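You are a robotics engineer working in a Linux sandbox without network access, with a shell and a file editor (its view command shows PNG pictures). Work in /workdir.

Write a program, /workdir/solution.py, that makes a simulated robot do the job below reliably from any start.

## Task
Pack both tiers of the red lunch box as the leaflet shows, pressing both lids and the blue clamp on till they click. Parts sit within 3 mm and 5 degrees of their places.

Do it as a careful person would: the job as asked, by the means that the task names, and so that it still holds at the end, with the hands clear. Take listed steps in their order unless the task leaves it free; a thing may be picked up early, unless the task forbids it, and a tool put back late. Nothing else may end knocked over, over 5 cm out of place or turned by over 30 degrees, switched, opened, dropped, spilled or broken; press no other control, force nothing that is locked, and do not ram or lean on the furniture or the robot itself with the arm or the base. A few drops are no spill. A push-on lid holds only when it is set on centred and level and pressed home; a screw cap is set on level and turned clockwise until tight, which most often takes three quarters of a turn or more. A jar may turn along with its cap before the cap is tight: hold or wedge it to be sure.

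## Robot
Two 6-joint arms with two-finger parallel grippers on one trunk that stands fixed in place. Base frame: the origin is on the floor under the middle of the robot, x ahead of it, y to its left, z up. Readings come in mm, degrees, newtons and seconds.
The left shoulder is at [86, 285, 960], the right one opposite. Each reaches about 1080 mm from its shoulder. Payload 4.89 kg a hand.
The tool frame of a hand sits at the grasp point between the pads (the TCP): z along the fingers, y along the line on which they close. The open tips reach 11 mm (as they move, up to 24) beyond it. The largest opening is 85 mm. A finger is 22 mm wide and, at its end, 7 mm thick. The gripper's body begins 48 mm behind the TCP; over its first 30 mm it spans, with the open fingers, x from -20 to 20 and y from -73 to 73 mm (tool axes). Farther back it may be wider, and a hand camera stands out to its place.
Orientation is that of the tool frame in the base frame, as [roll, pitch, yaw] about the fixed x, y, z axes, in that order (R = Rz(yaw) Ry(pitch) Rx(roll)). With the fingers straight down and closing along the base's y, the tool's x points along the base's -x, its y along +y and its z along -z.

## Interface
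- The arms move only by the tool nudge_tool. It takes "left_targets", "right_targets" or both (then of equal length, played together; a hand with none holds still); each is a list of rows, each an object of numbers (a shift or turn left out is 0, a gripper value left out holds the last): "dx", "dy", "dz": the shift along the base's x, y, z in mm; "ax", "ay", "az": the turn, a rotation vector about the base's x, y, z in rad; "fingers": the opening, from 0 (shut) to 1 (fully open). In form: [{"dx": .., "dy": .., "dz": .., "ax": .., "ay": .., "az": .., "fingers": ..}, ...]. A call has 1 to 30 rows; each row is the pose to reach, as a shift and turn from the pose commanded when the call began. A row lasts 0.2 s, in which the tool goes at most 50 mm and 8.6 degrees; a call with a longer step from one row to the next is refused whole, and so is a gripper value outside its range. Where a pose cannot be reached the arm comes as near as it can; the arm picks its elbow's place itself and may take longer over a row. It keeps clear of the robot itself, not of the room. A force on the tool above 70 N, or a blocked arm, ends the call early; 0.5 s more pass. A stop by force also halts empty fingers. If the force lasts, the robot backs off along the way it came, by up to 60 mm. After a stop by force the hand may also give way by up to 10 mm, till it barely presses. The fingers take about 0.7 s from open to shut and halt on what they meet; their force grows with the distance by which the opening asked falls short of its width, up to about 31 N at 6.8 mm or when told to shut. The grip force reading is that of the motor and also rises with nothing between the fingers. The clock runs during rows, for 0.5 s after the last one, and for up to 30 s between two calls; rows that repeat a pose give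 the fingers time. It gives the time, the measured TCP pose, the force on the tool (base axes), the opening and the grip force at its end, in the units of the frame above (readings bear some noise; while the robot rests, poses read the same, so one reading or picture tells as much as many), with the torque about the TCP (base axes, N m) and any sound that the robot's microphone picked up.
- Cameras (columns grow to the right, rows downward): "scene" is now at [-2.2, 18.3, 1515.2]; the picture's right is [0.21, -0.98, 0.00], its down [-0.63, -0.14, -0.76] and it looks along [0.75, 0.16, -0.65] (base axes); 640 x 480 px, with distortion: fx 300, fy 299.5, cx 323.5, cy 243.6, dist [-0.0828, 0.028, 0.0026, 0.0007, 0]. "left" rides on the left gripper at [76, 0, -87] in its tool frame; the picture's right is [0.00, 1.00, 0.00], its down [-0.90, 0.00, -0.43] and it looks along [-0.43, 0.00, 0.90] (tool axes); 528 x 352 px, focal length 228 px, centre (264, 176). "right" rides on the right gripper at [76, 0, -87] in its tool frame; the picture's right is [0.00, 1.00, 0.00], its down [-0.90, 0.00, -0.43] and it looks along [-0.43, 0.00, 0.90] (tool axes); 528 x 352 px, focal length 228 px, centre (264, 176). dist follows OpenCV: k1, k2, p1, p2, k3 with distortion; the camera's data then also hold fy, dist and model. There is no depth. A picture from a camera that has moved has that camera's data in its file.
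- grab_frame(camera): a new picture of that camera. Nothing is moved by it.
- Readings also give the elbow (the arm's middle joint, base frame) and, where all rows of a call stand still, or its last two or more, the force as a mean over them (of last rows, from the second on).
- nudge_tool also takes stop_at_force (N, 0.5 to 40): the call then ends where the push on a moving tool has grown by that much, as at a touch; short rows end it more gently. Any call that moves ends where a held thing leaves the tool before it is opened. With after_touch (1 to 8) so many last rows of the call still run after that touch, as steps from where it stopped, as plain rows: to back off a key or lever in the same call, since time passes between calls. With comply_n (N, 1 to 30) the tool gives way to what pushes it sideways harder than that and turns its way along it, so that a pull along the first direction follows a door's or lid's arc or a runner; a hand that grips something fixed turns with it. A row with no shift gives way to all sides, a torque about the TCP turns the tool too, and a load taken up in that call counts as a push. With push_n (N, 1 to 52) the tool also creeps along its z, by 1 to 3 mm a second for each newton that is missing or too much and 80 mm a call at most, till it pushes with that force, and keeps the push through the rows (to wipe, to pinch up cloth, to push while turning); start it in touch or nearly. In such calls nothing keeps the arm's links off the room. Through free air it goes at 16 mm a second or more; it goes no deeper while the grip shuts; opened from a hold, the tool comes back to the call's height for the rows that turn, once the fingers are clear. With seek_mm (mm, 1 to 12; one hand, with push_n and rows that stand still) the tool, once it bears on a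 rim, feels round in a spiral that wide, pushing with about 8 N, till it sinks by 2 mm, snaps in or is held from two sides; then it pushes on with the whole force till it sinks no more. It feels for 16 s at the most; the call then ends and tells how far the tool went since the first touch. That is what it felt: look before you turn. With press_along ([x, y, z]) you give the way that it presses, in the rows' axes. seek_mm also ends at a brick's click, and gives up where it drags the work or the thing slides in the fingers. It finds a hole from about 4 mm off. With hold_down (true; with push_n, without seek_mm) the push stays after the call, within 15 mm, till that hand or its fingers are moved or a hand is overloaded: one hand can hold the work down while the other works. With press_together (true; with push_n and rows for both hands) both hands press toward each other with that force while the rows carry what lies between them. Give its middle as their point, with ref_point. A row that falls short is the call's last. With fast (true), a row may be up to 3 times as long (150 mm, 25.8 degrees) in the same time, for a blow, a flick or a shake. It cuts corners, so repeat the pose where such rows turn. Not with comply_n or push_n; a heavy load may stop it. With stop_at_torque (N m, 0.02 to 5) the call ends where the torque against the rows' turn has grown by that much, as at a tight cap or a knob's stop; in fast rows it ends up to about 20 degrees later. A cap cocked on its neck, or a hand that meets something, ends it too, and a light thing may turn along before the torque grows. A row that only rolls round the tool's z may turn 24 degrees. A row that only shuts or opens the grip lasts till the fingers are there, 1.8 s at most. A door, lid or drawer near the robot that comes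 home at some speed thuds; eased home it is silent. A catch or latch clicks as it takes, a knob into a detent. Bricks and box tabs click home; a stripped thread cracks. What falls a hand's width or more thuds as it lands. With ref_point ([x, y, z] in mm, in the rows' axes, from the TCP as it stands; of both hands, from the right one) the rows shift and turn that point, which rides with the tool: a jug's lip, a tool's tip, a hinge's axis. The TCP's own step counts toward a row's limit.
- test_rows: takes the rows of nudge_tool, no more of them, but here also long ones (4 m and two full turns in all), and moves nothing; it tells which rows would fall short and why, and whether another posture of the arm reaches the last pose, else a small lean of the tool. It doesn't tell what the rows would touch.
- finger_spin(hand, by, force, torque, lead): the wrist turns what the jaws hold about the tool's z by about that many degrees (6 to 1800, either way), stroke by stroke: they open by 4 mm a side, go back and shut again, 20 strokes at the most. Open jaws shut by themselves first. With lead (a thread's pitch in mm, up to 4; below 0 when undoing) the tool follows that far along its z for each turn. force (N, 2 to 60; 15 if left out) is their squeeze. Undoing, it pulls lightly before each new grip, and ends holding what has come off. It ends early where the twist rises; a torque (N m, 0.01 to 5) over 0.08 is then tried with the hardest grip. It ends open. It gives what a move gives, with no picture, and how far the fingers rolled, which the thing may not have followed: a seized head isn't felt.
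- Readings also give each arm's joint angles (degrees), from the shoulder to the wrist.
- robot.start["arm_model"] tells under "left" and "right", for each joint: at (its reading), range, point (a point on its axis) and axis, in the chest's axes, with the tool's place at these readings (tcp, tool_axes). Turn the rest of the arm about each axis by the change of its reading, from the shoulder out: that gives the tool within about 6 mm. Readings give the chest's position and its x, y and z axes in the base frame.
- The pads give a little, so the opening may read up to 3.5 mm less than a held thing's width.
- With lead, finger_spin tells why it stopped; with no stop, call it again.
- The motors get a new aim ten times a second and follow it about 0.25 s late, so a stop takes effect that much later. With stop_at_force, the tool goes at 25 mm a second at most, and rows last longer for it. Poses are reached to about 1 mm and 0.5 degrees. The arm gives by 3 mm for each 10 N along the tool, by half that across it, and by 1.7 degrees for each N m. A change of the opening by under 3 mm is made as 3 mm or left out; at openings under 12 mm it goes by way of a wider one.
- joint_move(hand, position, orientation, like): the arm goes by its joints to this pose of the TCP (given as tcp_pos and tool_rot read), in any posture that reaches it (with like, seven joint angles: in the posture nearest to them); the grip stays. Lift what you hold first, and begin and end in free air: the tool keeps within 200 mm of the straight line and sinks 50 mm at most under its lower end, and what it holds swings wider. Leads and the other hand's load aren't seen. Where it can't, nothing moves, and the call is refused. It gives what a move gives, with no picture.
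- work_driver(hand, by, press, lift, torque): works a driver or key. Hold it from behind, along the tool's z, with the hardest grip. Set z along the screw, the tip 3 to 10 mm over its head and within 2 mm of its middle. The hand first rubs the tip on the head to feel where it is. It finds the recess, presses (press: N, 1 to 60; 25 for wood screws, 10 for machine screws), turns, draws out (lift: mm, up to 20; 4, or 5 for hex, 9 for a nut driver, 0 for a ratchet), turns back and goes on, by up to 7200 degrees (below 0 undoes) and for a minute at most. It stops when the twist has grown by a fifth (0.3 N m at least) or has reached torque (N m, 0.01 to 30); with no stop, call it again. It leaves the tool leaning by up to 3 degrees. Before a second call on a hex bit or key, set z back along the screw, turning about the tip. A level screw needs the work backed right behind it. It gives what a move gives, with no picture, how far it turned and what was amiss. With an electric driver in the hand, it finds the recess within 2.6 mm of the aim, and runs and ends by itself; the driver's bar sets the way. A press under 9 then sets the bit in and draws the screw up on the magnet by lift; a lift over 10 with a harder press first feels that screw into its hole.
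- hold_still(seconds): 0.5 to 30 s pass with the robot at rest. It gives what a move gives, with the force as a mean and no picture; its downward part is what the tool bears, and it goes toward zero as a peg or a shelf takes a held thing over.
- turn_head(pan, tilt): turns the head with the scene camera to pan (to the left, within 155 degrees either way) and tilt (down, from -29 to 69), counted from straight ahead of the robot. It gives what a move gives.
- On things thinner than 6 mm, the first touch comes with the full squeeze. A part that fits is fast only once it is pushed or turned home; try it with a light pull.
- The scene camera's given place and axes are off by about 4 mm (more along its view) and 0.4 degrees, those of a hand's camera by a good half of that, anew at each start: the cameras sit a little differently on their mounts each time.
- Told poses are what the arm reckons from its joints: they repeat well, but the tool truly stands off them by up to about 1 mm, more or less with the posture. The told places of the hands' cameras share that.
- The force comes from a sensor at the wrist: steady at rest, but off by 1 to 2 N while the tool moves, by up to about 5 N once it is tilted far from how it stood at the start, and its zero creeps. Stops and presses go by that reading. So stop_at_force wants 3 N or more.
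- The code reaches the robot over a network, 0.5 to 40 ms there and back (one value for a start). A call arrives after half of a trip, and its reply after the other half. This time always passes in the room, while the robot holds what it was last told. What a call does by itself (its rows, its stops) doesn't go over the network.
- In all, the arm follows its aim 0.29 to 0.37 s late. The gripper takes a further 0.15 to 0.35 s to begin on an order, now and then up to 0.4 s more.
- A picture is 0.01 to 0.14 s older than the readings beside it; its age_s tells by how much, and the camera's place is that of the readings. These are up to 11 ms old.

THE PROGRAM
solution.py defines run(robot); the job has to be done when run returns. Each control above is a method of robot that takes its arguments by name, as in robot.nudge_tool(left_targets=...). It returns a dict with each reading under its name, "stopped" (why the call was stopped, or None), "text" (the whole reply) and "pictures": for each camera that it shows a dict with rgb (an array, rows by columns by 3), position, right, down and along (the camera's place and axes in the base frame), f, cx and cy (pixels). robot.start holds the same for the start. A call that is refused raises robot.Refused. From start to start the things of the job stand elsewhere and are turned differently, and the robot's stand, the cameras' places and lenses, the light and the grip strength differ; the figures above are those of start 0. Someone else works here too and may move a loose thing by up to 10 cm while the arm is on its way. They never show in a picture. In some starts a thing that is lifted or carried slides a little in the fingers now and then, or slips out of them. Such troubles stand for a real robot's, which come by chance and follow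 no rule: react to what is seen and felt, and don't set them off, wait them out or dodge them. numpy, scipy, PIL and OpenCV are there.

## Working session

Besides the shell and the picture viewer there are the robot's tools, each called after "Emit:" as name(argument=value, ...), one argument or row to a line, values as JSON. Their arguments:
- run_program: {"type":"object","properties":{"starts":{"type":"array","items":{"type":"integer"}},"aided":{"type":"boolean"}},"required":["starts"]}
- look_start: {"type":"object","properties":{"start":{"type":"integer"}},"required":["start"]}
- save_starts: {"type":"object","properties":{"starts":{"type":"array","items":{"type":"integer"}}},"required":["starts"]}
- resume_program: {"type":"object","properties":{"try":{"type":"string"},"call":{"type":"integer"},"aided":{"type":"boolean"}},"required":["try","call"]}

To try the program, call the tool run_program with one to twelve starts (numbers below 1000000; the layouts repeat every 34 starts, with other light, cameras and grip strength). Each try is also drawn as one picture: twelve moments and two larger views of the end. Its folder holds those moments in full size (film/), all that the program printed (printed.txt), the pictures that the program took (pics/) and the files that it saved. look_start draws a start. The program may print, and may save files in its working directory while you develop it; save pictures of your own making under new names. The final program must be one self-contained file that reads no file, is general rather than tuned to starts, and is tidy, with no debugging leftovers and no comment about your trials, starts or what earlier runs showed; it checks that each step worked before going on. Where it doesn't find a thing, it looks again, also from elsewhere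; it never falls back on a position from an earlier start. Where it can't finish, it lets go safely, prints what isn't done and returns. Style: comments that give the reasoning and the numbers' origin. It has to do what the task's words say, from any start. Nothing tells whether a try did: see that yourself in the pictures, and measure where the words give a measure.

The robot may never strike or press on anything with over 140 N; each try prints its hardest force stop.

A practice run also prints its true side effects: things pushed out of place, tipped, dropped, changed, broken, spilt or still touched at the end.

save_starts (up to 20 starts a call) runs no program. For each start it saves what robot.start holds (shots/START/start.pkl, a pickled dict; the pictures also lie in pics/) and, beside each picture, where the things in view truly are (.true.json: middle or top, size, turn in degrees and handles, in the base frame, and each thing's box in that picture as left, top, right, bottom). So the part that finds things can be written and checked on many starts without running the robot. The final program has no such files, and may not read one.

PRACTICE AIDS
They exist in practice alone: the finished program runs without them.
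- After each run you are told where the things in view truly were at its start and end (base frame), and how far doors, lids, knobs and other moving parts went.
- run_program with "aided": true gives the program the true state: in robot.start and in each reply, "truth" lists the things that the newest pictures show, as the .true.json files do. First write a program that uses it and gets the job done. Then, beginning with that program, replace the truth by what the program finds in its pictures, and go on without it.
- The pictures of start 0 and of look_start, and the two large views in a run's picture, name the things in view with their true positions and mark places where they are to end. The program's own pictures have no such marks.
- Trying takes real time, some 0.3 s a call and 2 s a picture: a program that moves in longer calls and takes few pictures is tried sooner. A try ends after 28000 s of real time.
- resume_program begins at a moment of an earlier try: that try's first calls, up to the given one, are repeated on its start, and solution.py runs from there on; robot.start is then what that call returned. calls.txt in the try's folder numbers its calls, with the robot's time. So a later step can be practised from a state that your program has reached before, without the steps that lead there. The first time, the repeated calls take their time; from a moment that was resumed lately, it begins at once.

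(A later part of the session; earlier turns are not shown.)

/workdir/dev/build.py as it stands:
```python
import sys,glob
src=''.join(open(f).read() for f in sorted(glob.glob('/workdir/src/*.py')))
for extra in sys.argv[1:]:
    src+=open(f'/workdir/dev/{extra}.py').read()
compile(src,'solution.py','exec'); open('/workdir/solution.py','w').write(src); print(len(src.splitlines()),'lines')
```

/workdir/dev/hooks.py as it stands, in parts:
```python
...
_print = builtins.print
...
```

Emit:
resume_program(
  try="034_start122",
  call=623,
  aided=true,
)

```text
start 122: the program ran to its end; ended at 1179 s after 5 calls; force stops 0; side effects: bx egg is still touched; picture: runs/035_start122/film.png
truly, at the start (base frame, mm): lunch box middle [770.0, 140.0, 753.0], turned -95.0 degrees; box divider middle [667.0, 197.0, 747.0], turned -2.0 degrees; side dish tier middle [795.0, 345.0, 753.0], turned 2.0 degrees; rice roll middle [958.0, -130.0, 745.0], turned -178.0 degrees; rice roll middle [645.0, -278.0, 757.0], turned -30.0 degrees; rice roll middle [748.0, -315.0, 752.0], turned -178.0 degrees; sesame toast finger middle [946.0, -200.0, 747.0], turned -123.0 degrees; sesame toast finger middle [887.0, -261.0, 752.0], turned -77.0 degrees; salad cup middle [960.0, -18.0, 743.0], turned -139.0 degrees; stew cup middle [891.0, -131.0, 755.0], turned -138.0 degrees; omelette slice middle [941.0, 139.0, 742.0], turned 53.0 degrees; omelette slice middle [865.0, 128.0, 742.0], turned 87.0 degrees; small sausage middle [601.0, 120.0, 739.0], turned 175.0 degrees; small sausage middle [716.0, -153.0, 751.0], turned 112.0 degrees; cherry tomato middle [749.0, -236.0, 753.0], turned -168.0 degrees; cherry tomato middle [765.0, 16.0, 753.0], turned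 -66.0 degrees
truly, at the end (base frame, mm): lunch box middle [769.0, 140.0, 753.0], turned -95.0 degrees; box divider middle [768.0, 114.0, 751.0], turned -95.0 degrees; side dish tier middle [769.0, 140.0, 808.0], turned -95.0 degrees; rice roll middle [774.0, 205.0, 749.0], turned -94.0 degrees; sesame toast finger middle [764.0, 72.0, 744.0], turned -95.0 degrees; sesame toast finger middle [765.0, 98.0, 744.0], turned -94.0 degrees; salad cup middle [775.0, 198.0, 807.0], turned -86.0 degrees; stew cup middle [764.0, 81.0, 807.0], turned -65.0 degrees; omelette slice middle [941.0, 138.0, 742.0], turned 53.0 degrees; omelette slice middle [805.0, 137.0, 805.0], turned 85.0 degrees; small sausage middle [601.0, 120.0, 739.0], turned 175.0 degrees; small sausage middle [716.0, -153.0, 751.0], turned 112.0 degrees; cherry tomato middle [749.0, -236.0, 753.0], turned -168.0 degrees; cherry tomato middle [765.0, 16.0, 753.0], turned -66.0 degrees; broccoli floret middle [663.0, -157.0, 754.0], turned 149.0 degrees; broccoli floret middle [582.0, -47.0, 742.0], turned -6.0 degrees
start 1174.3 [939.5, 137.0, 757.6] [179.9, -10.4, 53.2] [-1.6, -0.1, -0.3] 35.6 0.0 None
still 1175.4 [939.5, 136.9, 757.8] [179.9, -10.4, 53.2] [-1.5, -0.1, -0.2] 35.6 0.0 None
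close 1176.6 [939.5, 136.9, 757.9] [179.9, -10.4, 53.2] [-1.6, -0.3, 0.1] 17.9 2.2 None
close 1177.4 [939.5, 136.9, 757.9] [179.9, -10.4, 53.2] [-1.6, -0.3, 0.2] 17.9 2.3 None
close 1178.2 [939.5, 136.9, 757.9] [179.9, -10.4, 53.2] [-1.5, -0.3, 0.4] 17.9 2.2 None
still 1179.2 [939.5, 136.9, 757.9] [179.9, -10.4, 53.2] [-1.5, -0.4, 0.5] 17.9 2.4 None
```

```bash
cd /workdir/dev; cat > exp13.py <<'E'


def run(robot):
    def show(tag, r):
        _print(tag, r['time_s'], r['left_tcp_pos'], r['left_contact_force'], r['left_width'], r['left_grasp_force'], r.get('stopped'))
    show('start', robot.start)
    _print(robot.start['text'][:500])
    for k in range(3):
        show('still', robot.hold_still(seconds=0.5))
E
python build.py hooks exp13
```

```text
2447 lines
```

Emit:
resume_program(
  try="034_start122",
  call=624,
  aided=true,
)

```text
start 122: the program ran to its end; ended at 1180 s after 3 calls; force stops 0; side effects: bx egg broken; picture: runs/036_start122/film.png
truly, at the start (base frame, mm): lunch box middle [770.0, 140.0, 753.0], turned -95.0 degrees; box divider middle [667.0, 197.0, 747.0], turned -2.0 degrees; side dish tier middle [795.0, 345.0, 753.0], turned 2.0 degrees; rice roll middle [958.0, -130.0, 745.0], turned -178.0 degrees; rice roll middle [645.0, -278.0, 757.0], turned -30.0 degrees; rice roll middle [748.0, -315.0, 752.0], turned -178.0 degrees; sesame toast finger middle [946.0, -200.0, 747.0], turned -123.0 degrees; sesame toast finger middle [887.0, -261.0, 752.0], turned -77.0 degrees; salad cup middle [960.0, -18.0, 743.0], turned -139.0 degrees; stew cup middle [891.0, -131.0, 755.0], turned -138.0 degrees; omelette slice middle [941.0, 139.0, 742.0], turned 53.0 degrees; omelette slice middle [865.0,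 128.0, 742.0], turned 87.0 degrees; small sausage middle [601.0, 120.0, 739.0], turned 175.0 degrees; small sausage middle [716.0, -153.0, 751.0], turned 112.0 degrees; cherry tomato middle [749.0, -236.0, 753.0], turned -168.0 degrees; cherry tomato middle [765.0, 16.0, 753.0], turned -66.0 degrees
truly, at the end (base frame, mm): lunch box middle [769.0, 140.0, 753.0], turned -95.0 degrees; side dish tier middle [769.0, 140.0, 808.0], turned -95.0 degrees; salad cup middle [775.0, 198.0, 807.0], turned -86.0 degrees; stew cup middle [764.0, 81.0, 807.0], turned -65.0 degrees; omelette slice middle [941.0, 138.0, 742.0], turned 53.0 degrees; omelette slice middle [805.0, 137.0, 805.0], turned 85.0 degrees; small sausage middle [601.0, 120.0, 739.0], turned 175.0 degrees; small sausage middle [716.0, -153.0, 751.0], turned 112.0 degrees; cherry tomato middle [749.0, -236.0, 753.0], turned -168.0 degrees; cherry tomato middle [765.0, 16.0, 753.0], turned -66.0 degrees; broccoli floret middle [663.0, -157.0, 754.0], turned 149.0 degrees; broccoli floret middle [582.0, -47.0, 742.0], turned -6.0 degrees; sealing lid middle [769.0, 140.0, 781.0], turned 85.0 degrees; lunch box lid middle [962.0, 546.0, 741.0], turned -35.0 degrees; lid clamp middle [928.0, 251.0, 787.0], turned 6.0 degrees; lunch box leaflet middle [1126.0, 23.0, 863.0], turned -92.0 degrees
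start 1176.5 [939.5, 137.0, 757.9] [-1.4, 0.0, -0.1] 18.4 0.0 stopped in row 6 (left hand): the held thing left the tool; the commanded pose is now the measured one
time_s: 1176.5
left_tcp_pos: [939.5, 137.0, 757.9]
left_tool_rot: [179.9, -10.4, 53.2]
left_contact_force: [-1.4, 0.0, -0.1]
left_mean force: [-1.59, -0.19, -0.03]
left_ft_torque: [0.0, -0.18, -0.03]
left_width: 18.4
left_grasp_force: 0.0
left_joint angles: [12.0, 77.2, 0.0, 22.5, 104.2, 99.4, -115.2]
left_elbow: [464.0, 326.9, 1054.1]
right_tcp_pos: [450.5, -560.1, 1048.9]
right_tool_rot: [-179.9, 0.3, -179.8]
right_contact_force: [-0.6, -0.1, 0.4]
right_mean force: [-0.72, 0.09, 0.25]
right_ft
still 1177.5 [939.5, 137.0, 757.9] [-1.5, -0.2, 0.1] 18.4 0.0 None
still 1178.5 [939.5, 137.0, 757.9] [-1.4, 0.1, -0.1] 18.4 0.0 None
still 1179.5 [939.5, 137.0, 757.9] [-1.3, -0.1, -0.3] 18.4 0.2 None
```

```bash
cd /workdir/dev; cat > exp13.py <<'E'


def run(robot):
    def order(w, n=1, **k):
        return robot.nudge_tool(left_targets=[dict(fingers=(w - 0.4) / 85, **k)] * n)
    def s(r):
        return f"{r['left_width']}/{r['left_grasp_force']}{'!' if r['stopped'] else ''}"
    out = []
    # time course around the arrival
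    line = []
    for k, pre in enumerate(list(range(40, 86, 3)) * 2):
        a = order(pre, 2); b = order(18.6, 1, dz=0.6 * (-1) ** k); c = robot.hold_still(seconds=0.5); d = robot.hold_still(seconds=0.5)
        line.append(f"{pre}:{s(b)}({b['time_s'] - a['time_s']:.1f})>{s(c)}>{s(d)}")
    out.append(' '.join(line))
    for n in (1, 7):
        line = []
        for k in range(24):
            a = order(36, 2); a = order(36, 2, dx=1.2 * (-1) ** k, dy=-0.9 * (-1) ** k); b = order(18.6, n); c = robot.hold_still(seconds=0.5)
            line.append(f"{s(b)}({b['time_s'] - a['time_s']:.1f})>{s(c)}")
        out.append(f'n{n} ' + ' '.join(line))
    open('out.txt', 'w').write('\n'.join(out))
E
python build.py hooks exp13
```

```text
2459 lines
```

Emit:
resume_program(
  try="034_start122",
  call=623,
)

```text
start 122: the program ran to its end; ended at 1594 s after 320 calls; force stops 0; side effects: bx egg is still touched; picture: runs/037_start122/film.png
truly, at the start (base frame, mm): lunch box middle [770.0, 140.0, 753.0], turned -95.0 degrees; box divider middle [667.0, 197.0, 747.0], turned -2.0 degrees; side dish tier middle [795.0, 345.0, 753.0], turned 2.0 degrees; rice roll middle [958.0, -130.0, 745.0], turned -178.0 degrees; rice roll middle [645.0, -278.0, 757.0], turned -30.0 degrees; rice roll middle [748.0, -315.0, 752.0], turned -178.0 degrees; sesame toast finger middle [946.0, -200.0, 747.0], turned -123.0 degrees; sesame toast finger middle [887.0, -261.0, 752.0], turned -77.0 degrees; salad cup middle [960.0, -18.0, 743.0], turned -139.0 degrees; stew cup middle [891.0, -131.0, 755.0], turned -138.0 degrees; omelette slice middle [941.0, 139.0, 742.0], turned 53.0 degrees; omelette slice middle [865.0, 128.0, 742.0], turned 87.0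 degrees; small sausage middle [601.0, 120.0, 739.0], turned 175.0 degrees; small sausage middle [716.0, -153.0, 751.0], turned 112.0 degrees; cherry tomato middle [749.0, -236.0, 753.0], turned -168.0 degrees; cherry tomato middle [765.0, 16.0, 753.0], turned -66.0 degrees
truly, at the end (base frame, mm): lunch box middle [769.0, 140.0, 753.0], turned -95.0 degrees; side dish tier middle [769.0, 140.0, 808.0], turned -95.0 degrees; salad cup middle [775.0, 198.0, 807.0], turned -86.0 degrees; stew cup middle [764.0, 81.0, 807.0], turned -65.0 degrees; omelette slice middle [941.0, 138.0, 742.0], turned 53.0 degrees; omelette slice middle [805.0, 137.0, 805.0], turned 85.0 degrees; small sausage middle [601.0, 120.0, 739.0], turned 175.0 degrees; small sausage middle [716.0, -153.0, 751.0], turned 112.0 degrees; cherry tomato middle [749.0, -236.0, 753.0], turned -168.0 degrees; cherry tomato middle [765.0, 16.0, 753.0], turned -66.0 degrees; broccoli floret middle [663.0, -157.0, 754.0], turned 149.0 degrees; broccoli floret middle [582.0, -47.0, 742.0], turned -6.0 degrees; sealing lid middle [769.0, 140.0, 781.0], turned 85.0 degrees; lunch box lid middle [962.0, 546.0, 741.0], turned -35.0 degrees; lid clamp middle [928.0, 251.0, 787.0], turned 6.0 degrees; lunch box leaflet middle [1126.0, 23.0, 863.0], turned -92.0 degrees
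```

```bash
cat /workdir/runs/037*/out.txt
```

```text
40:16.1/15.2(1.2)>18.4/0.1>18.4/0.0 43:18.4/0.1(1.2)>18.4/0.1>18.4/0.0 46:18.4/0.0(1.2)>18.4/0.0>18.4/0.0 49:18.4/0.1(1.4)>18.4/0.1>18.4/0.0 52:18.4/0.0(1.4)>18.4/0.0>18.4/0.1 55:18.4/0.0(1.4)>18.4/0.0>18.4/0.1 58:18.4/0.1(1.4)>18.4/0.1>18.4/0.0 61:18.4/0.1(2.0)>18.4/0.1>18.4/0.1 64:18.4/0.0(1.4)>18.4/0.1>18.4/0.1 67:17.9/0.1(2.0)>17.9/0.1>17.9/0.0 70:17.9/0.1(1.6)>17.9/0.1>17.9/0.1 73:17.9/0.0(1.6)>17.9/0.0>17.9/0.0 76:17.9/0.1(1.6)>17.9/0.0>17.9/0.1 79:17.7/0.1(1.4)>17.7/0.0>17.7/0.1 82:18.4/0.0(1.6)>18.4/0.2>18.4/0.1 85:18.9/0.1(1.6)>18.9/0.1>18.9/0.0 40:18.9/0.1(1.2)>18.9/0.1>18.9/0.1 43:18.9/0.0(1.2)>18.9/0.1>18.9/0.0 46:18.9/0.0(1.4)>18.9/0.0>18.9/0.0 49:18.9/0.1(1.2)>18.9/0.1>18.9/0.0 52:18.9/0.0(1.4)>18.9/0.1>18.9/0.0 55:18.9/0.1(1.4)>18.9/0.0>18.9/0.2 58:18.9/0.0(1.4)>18.9/0.1>18.9/0.0 61:17.9/0.1(1.4)>17.9/0.2>17.9/0.0 64:17.9/0.1(1.6)>17.9/0.1>17.9/0.1 67:17.9/0.1(1.8)>17.9/0.0>17.9/0.0 70:18.4/0.0(1.6)>18.4/0.0>18.4/0.0 73:17.7/0.0(1.6)>17.7/0.0>17.7/0.1 76:18.9/0.0(1.8)>18.9/0.0>18.9/0.2 79:17.9/0.0(1.6)>17.9/0.0>17.9/0.0 82:17.9/0.1(1.6)>17.9/0.1>17.9/0.1 85:18.4/0.0(1.4)>18.4/0.0>18.4/0.2
n1 18.4/0.0(1.4)>18.4/0.1 18.4/0.0(1.4)>18.4/0.1 18.4/0.1(1.2)>18.4/0.0 18.4/0.0(1.2)>18.4/0.1 18.4/0.0(1.2)>18.4/0.0 18.4/0.0(1.2)>18.4/0.1 18.4/0.1(1.4)>18.4/0.1 18.4/0.1(1.4)>18.4/0.2 18.4/0.1(1.2)>18.4/0.0 18.4/0.7(1.2)>18.4/0.1 18.4/0.0(1.6)>18.4/0.0 18.4/0.3(1.2)>18.4/0.1 18.4/0.0(1.2)>18.4/0.1 18.4/0.1(1.2)>18.4/0.0 18.4/0.0(1.2)>18.4/0.1 18.4/0.1(1.2)>18.4/0.1 18.4/0.1(1.2)>18.4/0.1 18.4/0.2(1.2)>18.4/0.0 18.4/0.0(1.2)>18.4/0.0 18.4/0.1(1.2)>18.4/0.0 18.4/0.1(1.2)>18.4/0.1 18.4/0.2(1.2)>18.4/0.1 18.4/0.0(1.2)>18.4/0.1 18.4/0.2(1.2)>18.4/0.1
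n7 18.4/0.0(2.4)>18.4/0.0 18.4/0.1(2.4)>18.4/0.0 18.4/0.0(2.4)>18.4/0.0 18.4/0.0(2.4)>18.4/0.1 18.4/0.1(2.4)>18.4/0.0 18.4/0.2(2.4)>18.4/0.1 18.4/0.1(2.4)>18.4/0.1 18.4/0.1(2.6)>18.4/0.1 18.4/0.1(2.4)>18.4/0.0 18.4/0.2(2.4)>18.4/0.0 18.4/0.0(2.4)>18.4/0.1 18.4/0.0(2.4)>18.4/0.1 18.4/0.1(2.4)>18.4/0.1 18.4/0.1(2.4)>18.4/0.1 18.4/0.1(2.4)>18.4/0.0 18.4/0.1(2.4)>18.4/0.1 18.4/0.1(2.4)>18.4/0.1 18.4/0.1(2.4)>18.4/0.0 18.4/0.1(2.4)>18.4/0.1 18.4/0.0(2.4)>18.4/0.0 18.4/0.1(2.4)>18.4/0.1 18.4/0.1(2.4)>18.4/0.1 18.4/0.0(2.4)>18.4/0.0 18.4/0.0(2.4)>18.4/0.2
```

```bash
cd /workdir; ls; wc -l src/*.py; ls runs | tail -20
```

```text
dev
pics
runs
shots
solution.py
src
start0
tmp
   157 src/a_geometry.py
   180 src/b_shapes.py
   356 src/c_vision.py
   463 src/d_table.py
   341 src/e_arm.py
   247 src/f_plan.py
   477 src/g_job.py
  2221 total
033_start113
033_start114
033_start115
033_start116
033_start117
033_start119
033_start120
033_start137
034_start105
034_start108
034_start121
034_start122
034_start123
034_start124
034_start125
034_start126
034_start127
035_start122
036_start122
037_start122
```

```bash
cd /workdir; cat src/g_job.py
```

```text
# ------------------------------------------------------------------- the job

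class Place:
    """Where the leaflet wants one part: on which base, where along and across the box
    and turned how, and how high its bottom then is over the table."""

    def __init__(self, shape, base, x, y, yaw, level):
        self.shape, self.base, self.level = shape, base, TABLE + level
        self.local = pose((x, y, 0), turn(Z * yaw))
        self.thing, self.done = None, False
        self.tries = self.arrivals = 0

    def pose(self, base):
        place = base.pose @ self.local
        return pose(np.r_[place[:2, 3], self.level + self.shape.half[2]], place[:3, :3])


def leaflet():
    """The leaflet's steps in their order.  x runs along the box toward the end with the
    ribs; the places were measured on the leaflet's drawings, with the box as the scale."""
    return [Place(shape, base, x, y, yaw, level) for shape, base, level, yaw, spots in (
        (DIVIDER, BOX, 4, 90, [(26, 0)]),
        (ROLL, BOX, 4, 90, [(-65, 0), (-29.8, 0), (5.4, 0)]),
        (TOAST, BOX, 4, 90, [(41.7, 0), (68.6, 0)]),
        (INNER_LID, BOX, 41, 0, [(0, 0)]),
        (TIER, INNER_LID, 55, 0, [(0, 0)]),
        (SALAD, TIER, 63.7, 0, [(-58.2, 0)]),
        (STEW, TIER, 63.7, 0, [(58.2, 0)]),
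        (OMELETTE, TIER, 63.7, 0, [(0, 35.4), (0, 12.4)]),
        (SAUSAGE, TIER, 63.7, 0, [(0, -11.8), (0, -35.2)]),
        (BROCCOLI, TIER, 63.7, 0, [(-55.2, 36), (55.2, 36)]),
        (TOMATO, TIER, 63.7, 0, [(-55.2, -36), (55.2, -36)]),
        (LID, TIER, 96, 0, [(0, 0)]),
        (CLAMP, LID, 15, 90, [(0, 0)])) for x, y in spots]


CLICKING = (INNER_LID, LID, CLAMP)
# The left camera's places (x, y), headings and slants that show its half of the table
# from three sides; the right one's are mirrored.
SURVEY = ((780, 440, 90, 25), (780, 230, 90, 25), (740, 30, 80, 25), (700, 120, 10, 30), (540, 110, 0, 30),
          (560, 450, 0, 30), (720, 430, 0, 30), (780, 560, -90, 25), (780, 300, -90, 25), (720, 80, -70, 30))


class Job:
    def __init__(self, robot):
        self.table = Table()
        self.arms = [Arm(robot, side, self.table) for side in ('left', 'right')]
        self.active = self.arms[0]
        self.places = leaflet()
        self.surveys = 0
        self.strayed = None         # a part of the box that has to be found again

    def use(self, arm):
        """Only one arm at a time is over the table."""
        for other in self.arms:
            if other is not arm:
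                other.park()
        self.active = arm
        return arm

    def base_of(self, place):
        return self.table.of(place.base)[0]

    # ---- looking

    def survey(self):
        """Pictures of the whole table, each time from somewhat different places."""
        shift = np.array(((0, 0, 0), (30, 60, -25), (-20, -60, -25))[self.surveys % 3])
        self.surveys += 1
        views = []
        for arm in self.arms:
            self.use(arm).set_fingers(OPEN)
            for x, y, course, slant in SURVEY:
                eye = (np.array([x, y, 1050]) + shift) * (1, arm.sign, 1)
                arm.travel(arm.within_reach([arm.viewpoint(eye, arm.sign * course, slant)])[0])
                views.append(arm.look())
        return views

    def take_stock(self):
        for arm in self.arms:
            arm.park()
        views = self.survey()
        for arm in self.arms:
            greys = np.vstack([view.greys()[1] for view in views if view.camera is arm.camera])
            arm.camera.balance = np.median(greys / greys.mean(1, keepdims=True), 0).astype(np.float32)
        if self.table.take_stock(views):
            views += self.survey()
            self.table.find_stock(views)
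        if not self.table.of(BOX):
            raise Trouble('the lunch box is not to be seen')
        self.table.face_box(views)
        for arm in self.arms[::-1]:
            tried = []
            while len(tried) < 3 and not self.attempt(self.touch_table, arm, tried):
                self.attempt(self.inspect, self.table.of(BOX)[0])
            for view in views:
                if view.camera is arm.camera:
                    view.tool = shifted(view.tool, Z * arm.bias)
                    view.update()
        self.table.calibrate(views)
        self.strayed = self.table.of(BOX)[0]

    def touch_table(self, arm, tried):
        """Ties the arm's heights to the table, by a touch on a free spot near the box
        that was not tried before; returns whether it could."""
        room = self.table.room(self.table.without(self.table.board) + tried)
        merit = np.minimum(room, 60) - np.linalg.norm(MAP[..., :2] - self.table.of(BOX)[0].middle[:2], axis=2) / 20
        merit += np.minimum(spare_reach(arm, MAP + Z * (TABLE + 60)) - 20, 0)
        spot = MAP[np.unravel_index(np.argmax(merit), merit.shape)]
        tried.append(Thing(STEW, pose(spot)))
        level, space = float(self.table.ground(spot)), arm.space()
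        tools = [pose(spot + Z * (level + tip_reach(16)), turn(Z * yaw) @ turn(Y * 180)) for yaw in range(-90, 91, 30)]
        tool = max(tools, key=lambda tool: space.shaft(arm, tool, 16, ROOMY) - arm.strain(tool))
        self.use(arm).set_fingers(16)
        arm.travel(shifted(tool, Z * 20))
        if not arm.go(shifted(tool, Z * -10), 2, stop_at_force=4):
            raise Trouble('the table is lower than it looks')
        arm.go(shifted(arm.aim, Z * -2.5), pressing=True)
        bias = level + tip_reach(arm.opening) - arm.tool[2, 3]
        arm.rise(25)
        if abs(bias) < 3:       # the arm's reckoning is better than that, so something lay in the way
            arm.bias = bias
            arm.tool = arm.aim = shifted(arm.tool, Z * bias)
        return abs(bias) < 3

    def looker(self, thing):
        """The arm that reaches the thing best, with a preference for the one at work."""
        return self.use(max(self.arms, key=lambda arm: min(spare_reach(arm, thing.middle), 60) + 25 * (arm is self.active)))

    def inspect(self, thing):
        """Measures a thing from close by.  If it isn't where it was, looks ever farther afield."""
        for attempt in range(4):
            arm = self.looker(thing)
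            views = arm.look_at(thing, 3 if thing.shape in (ROLL, TOAST, BROCCOLI) else 2)
            self.table.notice(views, thing)
            # A poor fit is only believed once looks from elsewhere have found nothing better.
            if (self.table.locate(thing, views, 15) and thing.score > 0.42 - 0.04 * attempt
                    and support(thing, views[-1:], self.table.without(thing)) > 0.2):
                return views
            print(f'The {thing.shape.name} is not where it was; looking for it.')
            thing.packed &= thing.shape in FLOORS
            if not (attempt < 2 and self.table.locate(thing, arm.look_at(thing, 3, 130), 160)):
                views = self.survey()
                self.table.notice(views, thing)
                self.table.locate(thing, views, 1e4)
        raise Trouble(f'the {thing.shape.name} is not to be found')

    # ---- handling

    def take(self, thing, move):
        arm, grip = self.use(move.arm), move.grip
        space = self.table.space(thing, thing.pose)
        tool = move.start @ grip.tool
        arm.set_fingers(space.widest(arm, tool, grip.width))
        arm.travel(arm.within_reach([tool @ pose(Z * -35)])[0])

        # A last look: someone may have moved it, and this arm's own camera knows best.
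        view, before, others = arm.look(), thing.pose, self.table.without(thing)
        if len(seen_edges(thing, view, others)[0]) > 20:      # unless the box hides it
            fit([thing], [view], [leeway((2, 2, 0.5), (0.5, 0.5, 2))], others, (5, 3, 2, 1.5))
            if support(thing, [view], others) < 0.2:
                thing.pose = before
                raise Mishap(f'the {thing.shape.name} has gone from under the hand')
        tool = thing.pose @ inverse(before) @ tool
        arm.go(tool @ pose(Z * -25))
        if arm.go(tool, 4, stop_at_force=6):
            arm.go(tool @ pose(Z * -35))
            raise Mishap(f'the fingers met something beside the {thing.shape.name}')
        if not arm.close_on(grip):
            self.let_go(arm, space.widest(arm, tool, grip.width), 35)
            raise Mishap(f'the fingers missed the {thing.shape.name}')
        arm.load, arm.hold, arm.grip = thing, inverse(grip.tool), grip
        thing.pose, thing.packed, thing.origin = arm.tool @ arm.hold, False, thing.middle

    def let_go(self, arm, opening, lift):
        arm.load = None
        arm.set_fingers(opening)
        arm.rise(lift)

    def measure_load(self, arm, seating):
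        """Finds how a rigid part really sits in the hand, and returns a view of the rest.
        Food is squeezed out of shape, so it is better measured once it is set down."""
        thing = arm.load
        if not arm.feels_load():
            raise Mishap(f'the {thing.shape.name} has slipped out of the hand')
        view, others, before, results = arm.look(), self.table.without(thing), thing.pose, []
        around = view.ignoring(thing)
        if thing.shape.form == 'flat':
            # The pads square it up, but it may slide and swivel between them.
            prior = leeway((3, 0.7, 1), (0.3, 6, 1), arm.tool[:3, :3])
            for sag in (0, 5, 10):
                thing.pose = shifted(before, Z * -sag)
                fit([thing], [view], [prior], others, (10, 6, 4, 3, 2, 1.5))
                results.append((weakest_support(thing, [view], others) - sag / 70, thing.pose))
            thing.score, thing.pose = max(results, key=lambda result: result[0])
            # Held by the very tips, it would give way when it is felt into its place.
            if thing.score < 0.35 or (seating and before[2, 3] - thing.middle[2] > 5):
                raise Mishap(f'the {thing.shape.name} does not sit in the hand as it should')
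            arm.hold = inverse(arm.tool) @ thing.pose
        return around

    @staticmethod
    def tool_for(arm, goal):
        """The tool pose that puts the load at the goal; round food may face any way."""
        if arm.load.shape.form == 'round':
            planned = goal @ arm.grip.tool
            held = planned @ arm.hold
            goal = pose(goal[:3, 3], turn_onto(held[:3, 2], goal[:3, 2]) @ held[:3, :3])
        return goal @ inverse(arm.hold)

    def put(self, arm, goal, place=None):
        """Sets the load down at the goal, which is its place or a free spot."""
        thing = arm.load
        arm.rise(float(self.table.space(thing, thing.pose).lift(thing.corners()[:, 2].min())))
        lift = Z * self.table.space(thing, goal).lift(moved(goal, thing.shape.corners)[:, 2].min())
        # From over the place too little of the base shows, so it is first seen from elsewhere.  The
        # hand keeps its attitude, which makes the camera's errors the same for the part and its base.
        hover, lookouts, views = shifted(self.tool_for(arm, goal), lift), [], []
        if place and thing.shape in (INNER_LID, TIER, LID):
            lookouts = [shifted(hover, 15 * Z + side * 110 * goal[:3, 1]) for side in (-1, 1)]
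        elif place and thing.shape.form != 'flat':
            lookouts = [arm.lookout(hover[:3, :3], self.base_of(place))]
        for tool in lookouts:
            arm.travel(arm.clear_above(tool))
            views.append(arm.look().ignoring(thing))
        arm.travel(hover)
        views.append(self.measure_load(arm, bool(place)))
        if place:
            base = self.base_of(place)
            relative = inverse(base.pose) @ goal
            if not self.table.follow(base, views, thing):
                self.strayed = base
                raise Mishap(f'the {base.shape.name} is not where it was')
            goal = base.pose @ relative
        else:
            self.table.notice(views, thing)
        tool, space = self.tool_for(arm, goal), self.table.space(thing, goal)
        if place and space.shaft(arm, tool, round(arm.opening)) < -1.5:
            raise Mishap(f'the {thing.shape.name} has shifted too far in the hand')
        arm.go(arm.within_reach([shifted(tool, lift)])[0])
        if place and thing.shape.form == 'flat':
            self.seat(arm, goal)
        else:
            # A rigid part goes down till it touches; food would be dented by that.
            beyond = 8 if thing.shape.form == 'flat' else 0.3
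            arm.go(shifted(tool, Z * -beyond), 3, stop_at_force=4)
            if arm.tool[2, 3] - tool[2, 3] > 4 + beyond:
                arm.rise(lift[2])
                raise Mishap(f'the {thing.shape.name} met something on its way down')
        self.let_go(arm, space.widest(arm, arm.tool, arm.grip.width), lift[2])

    def correction(self, thing, move):
        """The move's goal, if packed food can get there without being lifted out; else None."""
        goal = min(twins(thing.shape, move.goal), key=lambda twin: np.abs(twin - move.start).sum())
        way = moved(goal, thing.shape.corners) - moved(move.start, thing.shape.corners)
        if (thing.packed and thing.shape.form != 'flat' and np.linalg.norm(way, axis=1).max() < 8
                and self.table.space(thing, goal).shaft(move.arm, goal @ move.grip.tool, move.grip.width + SNUG) > -0.5):
            return goal
        return None

    def correct(self, arm, step):
        """Shifts the load by a small step, in its own axes.  That is more exact than setting it down
        anew, since the step was measured against the box in the very same pictures."""
        thing, tool = arm.load, arm.load.pose @ step @ arm.grip.tool
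        space = self.table.space(thing, tool @ arm.hold)
        arm.go(shifted(arm.aim, Z * 2))
        arm.go(shifted(tool, Z * 2), 2)
        arm.go(tool, 2, stop_at_force=4)
        self.let_go(arm, space.widest(arm, arm.tool, arm.grip.width), float(space.lift(thing.level)))

    def seat(self, arm, goal):
        """Lowers a rigid part into its place, where it has about half a millimetre of play."""
        thing, fitting, offset = arm.load, Fitting(arm.load.shape), np.zeros(3)
        arm.clicked = False
        for _ in range(8):
            tool = goal @ pose((*offset[:2], 0), turn(Z * offset[2])) @ inverse(arm.hold)
            arm.go(pose(np.r_[tool[:2, 3], arm.tool[2, 3]], tool[:3, :3]))
            free = arm.sense()
            arm.go(shifted(tool, Z * -1), 1.5, stop_at_force=4)
            above, tried = arm.tool[2, 3] - tool[2, 3], inverse(goal) @ thing.pose
            if above < 0.4 * fitting.heights.min():
                if self.press_home(arm, tool):
                    return
                break       # so hard a push may have shifted it in the fingers
            offset = fitting.next_offset(np.r_[tried[:2, 3], heading(tried[:3, 0])], above, self.feel(arm, free))
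            arm.go(shifted(arm.tool, Z * (max(fitting.heights.min() - above, 0) + 3)))
        arm.rise(30)
        raise Mishap(f'the {thing.shape.name} does not go in')

    @staticmethod
    def press_home(arm, tool):
        """Presses the part down, till it clicks if it has a catch; returns whether it did.
        The catches take at about 20 N."""
        catch = arm.load.shape in CLICKING
        while not arm.clicked and arm.force[2] < (33 if catch else 5) and arm.aim[2, 3] > tool[2, 3] - 18:
            arm.go(shifted(arm.aim, Z * -2), pressing=True)
        arm.go(shifted(arm.aim, Z * (arm.tool[2, 3] - arm.aim[2, 3])))
        return arm.clicked or not catch

    @staticmethod
    def feel(arm, free):
        """Presses lightly on whatever is in the way.  The torque tells where the part bears."""
        arm.go(shifted(arm.aim, Z * -2.5), pressing=True)
        force, torque, _ = (now - before for now, before in zip(arm.sense(), free))
        drop = arm.tool[2, 3] - arm.load.corners()[:, 2].min()
        lever = np.cross(Z, torque + drop * np.cross(Z, force)) / max(force[2], 1)
        return moved(inverse(arm.load.pose), arm.tool[:3, 3] + lever)[:2]

    # ---- deciding

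    def takers(self, place):
        """The arms that reach the place."""
        point = place.pose(self.base_of(place))[:3, 3] + Z * 70
        return [arm for arm in self.arms if spare_reach(arm, point) > 0] or self.arms

    def direct(self, thing, start, place, ignored=()):
        goal, there = place.pose(self.base_of(place)), copy.copy(thing)
        there.pose = start
        return best_move(self.arms, there, [(twin, 0) for twin in twins(thing.shape, goal)],
                         self.table.space(thing, start, ignored), self.table.space(thing, goal, ignored),
                         thing.shape.form == 'flat')

    def aside(self, thing, takers, keep_clear=(), ignored=()):
        goals = resting_goals(self.table, thing, free_spots(self.table, thing, self.arms, takers, keep_clear))
        return best_move(self.arms, thing, goals, self.table.space(thing, thing.pose, ignored),
                         Space(self.table, self.table.without(thing))) if goals else None

    def plan(self, thing, place, ignored=()):
        """The next move toward a place, and whether it gets there.  A detour by a free spot
        is worth it where it saves much leaning or squeezing."""
        direct = self.direct(thing, thing.pose, place, ignored)
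        if direct and direct.cost < 11:
            return direct, True
        detour = self.aside(thing, self.takers(place), ignored=ignored)
        if detour and angle(detour.goal[:3, 2], Z) < 5:
            then = self.direct(thing, detour.goal, place, ignored)
            if not then or (direct and direct.cost < detour.cost + then.cost + 3):
                return direct, True
        return (direct, True) if direct and (not detour or direct.cost < detour.cost) else (detour, False)

    def carry(self, thing, move, place=None):
        if not move:
            raise Mishap(f'there is no way to move the {thing.shape.name}')
        thing.mishaps += 1      # unless all goes well
        near = self.correction(thing, move) if place else None
        self.take(thing, move)
        if near is None:
            self.put(move.arm, move.goal, place)
        else:
            self.correct(move.arm, inverse(move.start) @ near)
        thing.mishaps -= 1
        if place:
            thing.packed, thing.level = True, place.level
            place.arrivals += 1
            if thing.shape in CLICKING:
                thing.pose, place.done = place.pose(self.base_of(place)), True

    def make_room(self, thing, place):
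        """Moves away a loose neighbour that keeps the hand from the thing or its place."""
        goal = Thing(thing.shape, place.pose(self.base_of(place)))
        loose = sorted((other for other in self.table.without(thing)[2:] if not other.packed), key=lambda other: min(
            cKDTree(other.cloud()).query([thing.middle + 30 * Z, goal.middle + 60 * Z])[0]))
        for count in range(1, min(len(loose), 4) + 1):
            if self.plan(thing, place, loose[:count])[0]:
                blocker = loose[count - 1]
                self.inspect(blocker)
                self.carry(blocker, self.aside(blocker, self.arms, [Thing(LID, thing.pose), Thing(BOARD, goal.pose)]))
                return
        raise Mishap(f'the {thing.shape.name} cannot be gripped')

    def draw_box_near(self):
        """Makes the next move toward having the box within reach; returns whether it is."""
        box = self.table.of(BOX)[0]
        goal, in_way = nearer_box(self.table, self.arms, [place for place in self.places if not place.done])
        if np.allclose(goal, box.pose):
            return True
        thing = min(in_way, key=lambda thing: thing.tilt, default=box)
        self.inspect(thing)
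        if in_way:
            self.carry(thing, self.aside(thing, self.arms, [Thing(BOX, goal @ pose(shift)) for shift in block((-12, 12), (-12, 12), [0])]))
        else:
            self.carry(box, best_move(self.arms, box, [(goal, 0)], self.table.space(box, box.pose), self.table.space(box, goal)))
            box.packed = True
            self.inspect(box)
        return False

    def recover(self):
        """Empties the hand after a mishap.  What it may still hold is set down on a free spot."""
        arm = self.active
        thing = arm.load
        if not thing:
            return
        if not arm.feels_load():
            self.let_go(arm, arm.opening, 20)
            thing.pose = self.table.settled(thing)
            return
        goals = resting_goals(self.table, thing, free_spots(self.table, thing, [arm], [arm]))
        goal = End(arm, arm.space(), thing.shape, goals, [arm.grip], False).best(0, 1e3)[1]
        tool = self.tool_for(arm, pose(goals[0][0][:3, 3], thing.pose[:3, :3]) if goal is None else goal)
        arm.travel(shifted(tool, Z * 40))
        arm.go(tool, 3, stop_at_force=4)
        self.let_go(arm, arm.grip.width + 16, 35)

    def attempt(self, step, *arguments):
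        """Runs one step of the job and returns its result; None after a mishap."""
        try:
            self.recover()
            if self.strayed:
                self.inspect(self.strayed)
                self.strayed = None
            return step(*arguments)
        except Mishap as mishap:
            print(f'Trying again: {mishap}.')

    def misplaced(self, place, allowed):
        thing, goal = place.thing, place.pose(self.base_of(place))
        offset = thing.middle - goal[:3, 3]
        turned = {TOMATO: 0, SAUSAGE: mismatch(SAUSAGE, thing.pose, goal), BROCCOLI: thing.tilt / 8}.get(
            thing.shape, max(mismatch(thing.shape, thing.pose, goal), thing.tilt))
        return length(offset[:2]) > allowed or abs(offset[2]) > 2.5 or turned > allowed + 1.6

    def choose(self, place):
        """Of the loose parts of its kind, the one that lies best."""
        for _ in range(3):
            loose = [thing for thing in self.table.of(place.shape) if all(thing is not other.thing for other in self.places)]
            if loose:
                return min(loose, key=lambda thing: thing.tilt + length(thing.middle - self.base_of(place).middle) / 20)
            self.table.find_stock(self.survey())
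        raise Trouble(f'no {place.shape.name} is to be found')

    def work_on(self, place):
        """Looks at the place's part, and makes the next move if it isn't in place."""
        thing = place.thing = place.thing or self.choose(place)
        if place is self.places[0] and not thing.packed and place.tries < 8 and not self.draw_box_near():
            return
        views = self.inspect(thing)
        if thing.shape not in CLICKING and not self.misplaced(place, min(1.3 + 0.25 * place.arrivals, 2.5)):
            place.done, thing.packed, thing.level = True, True, place.level
            self.recheck(place, views)
            return
        move, arrives = self.plan(thing, place)
        if not move:
            self.make_room(thing, place)
            return
        self.carry(thing, move, place if arrives else None)

    def recheck(self, place, views):
        """The fingers may have nudged what was packed before."""
        for other in self.places:
            if other.done and other.base is place.base and other is not place and other.tries < 10:
                others = self.table.without(other.thing)
                if in_view(other.thing, views, others):
                    fit([other.thing], views, [leeway((3, 3, 0.3), (1, 1, 4))], others, (5, 3, 2, 1.5))
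                    other.done = not self.misplaced(other, 2.3) and support(other.thing, views, others) > FOUND

    def pack(self):
        self.take_stock()
        while open_places := [place for place in self.places if not place.done]:
            place = open_places[0]
            if place.tries > 16:
                raise Trouble(f'the {place.shape.name} does not get into its place')
            self.attempt(self.work_on, place)
            place.tries += 1


def run(robot):
    job = Job(robot)
    try:
        job.pack()
        print('The lunch box is packed and closed.')
    except (Trouble, Mishap) as trouble:
        print(f'Stopping: {trouble}. Not done:', ', '.join(place.shape.name for place in job.places if not place.done))
    job.strayed = None
    for arm in (job.active, *job.arms):
        job.attempt(arm.park)
```

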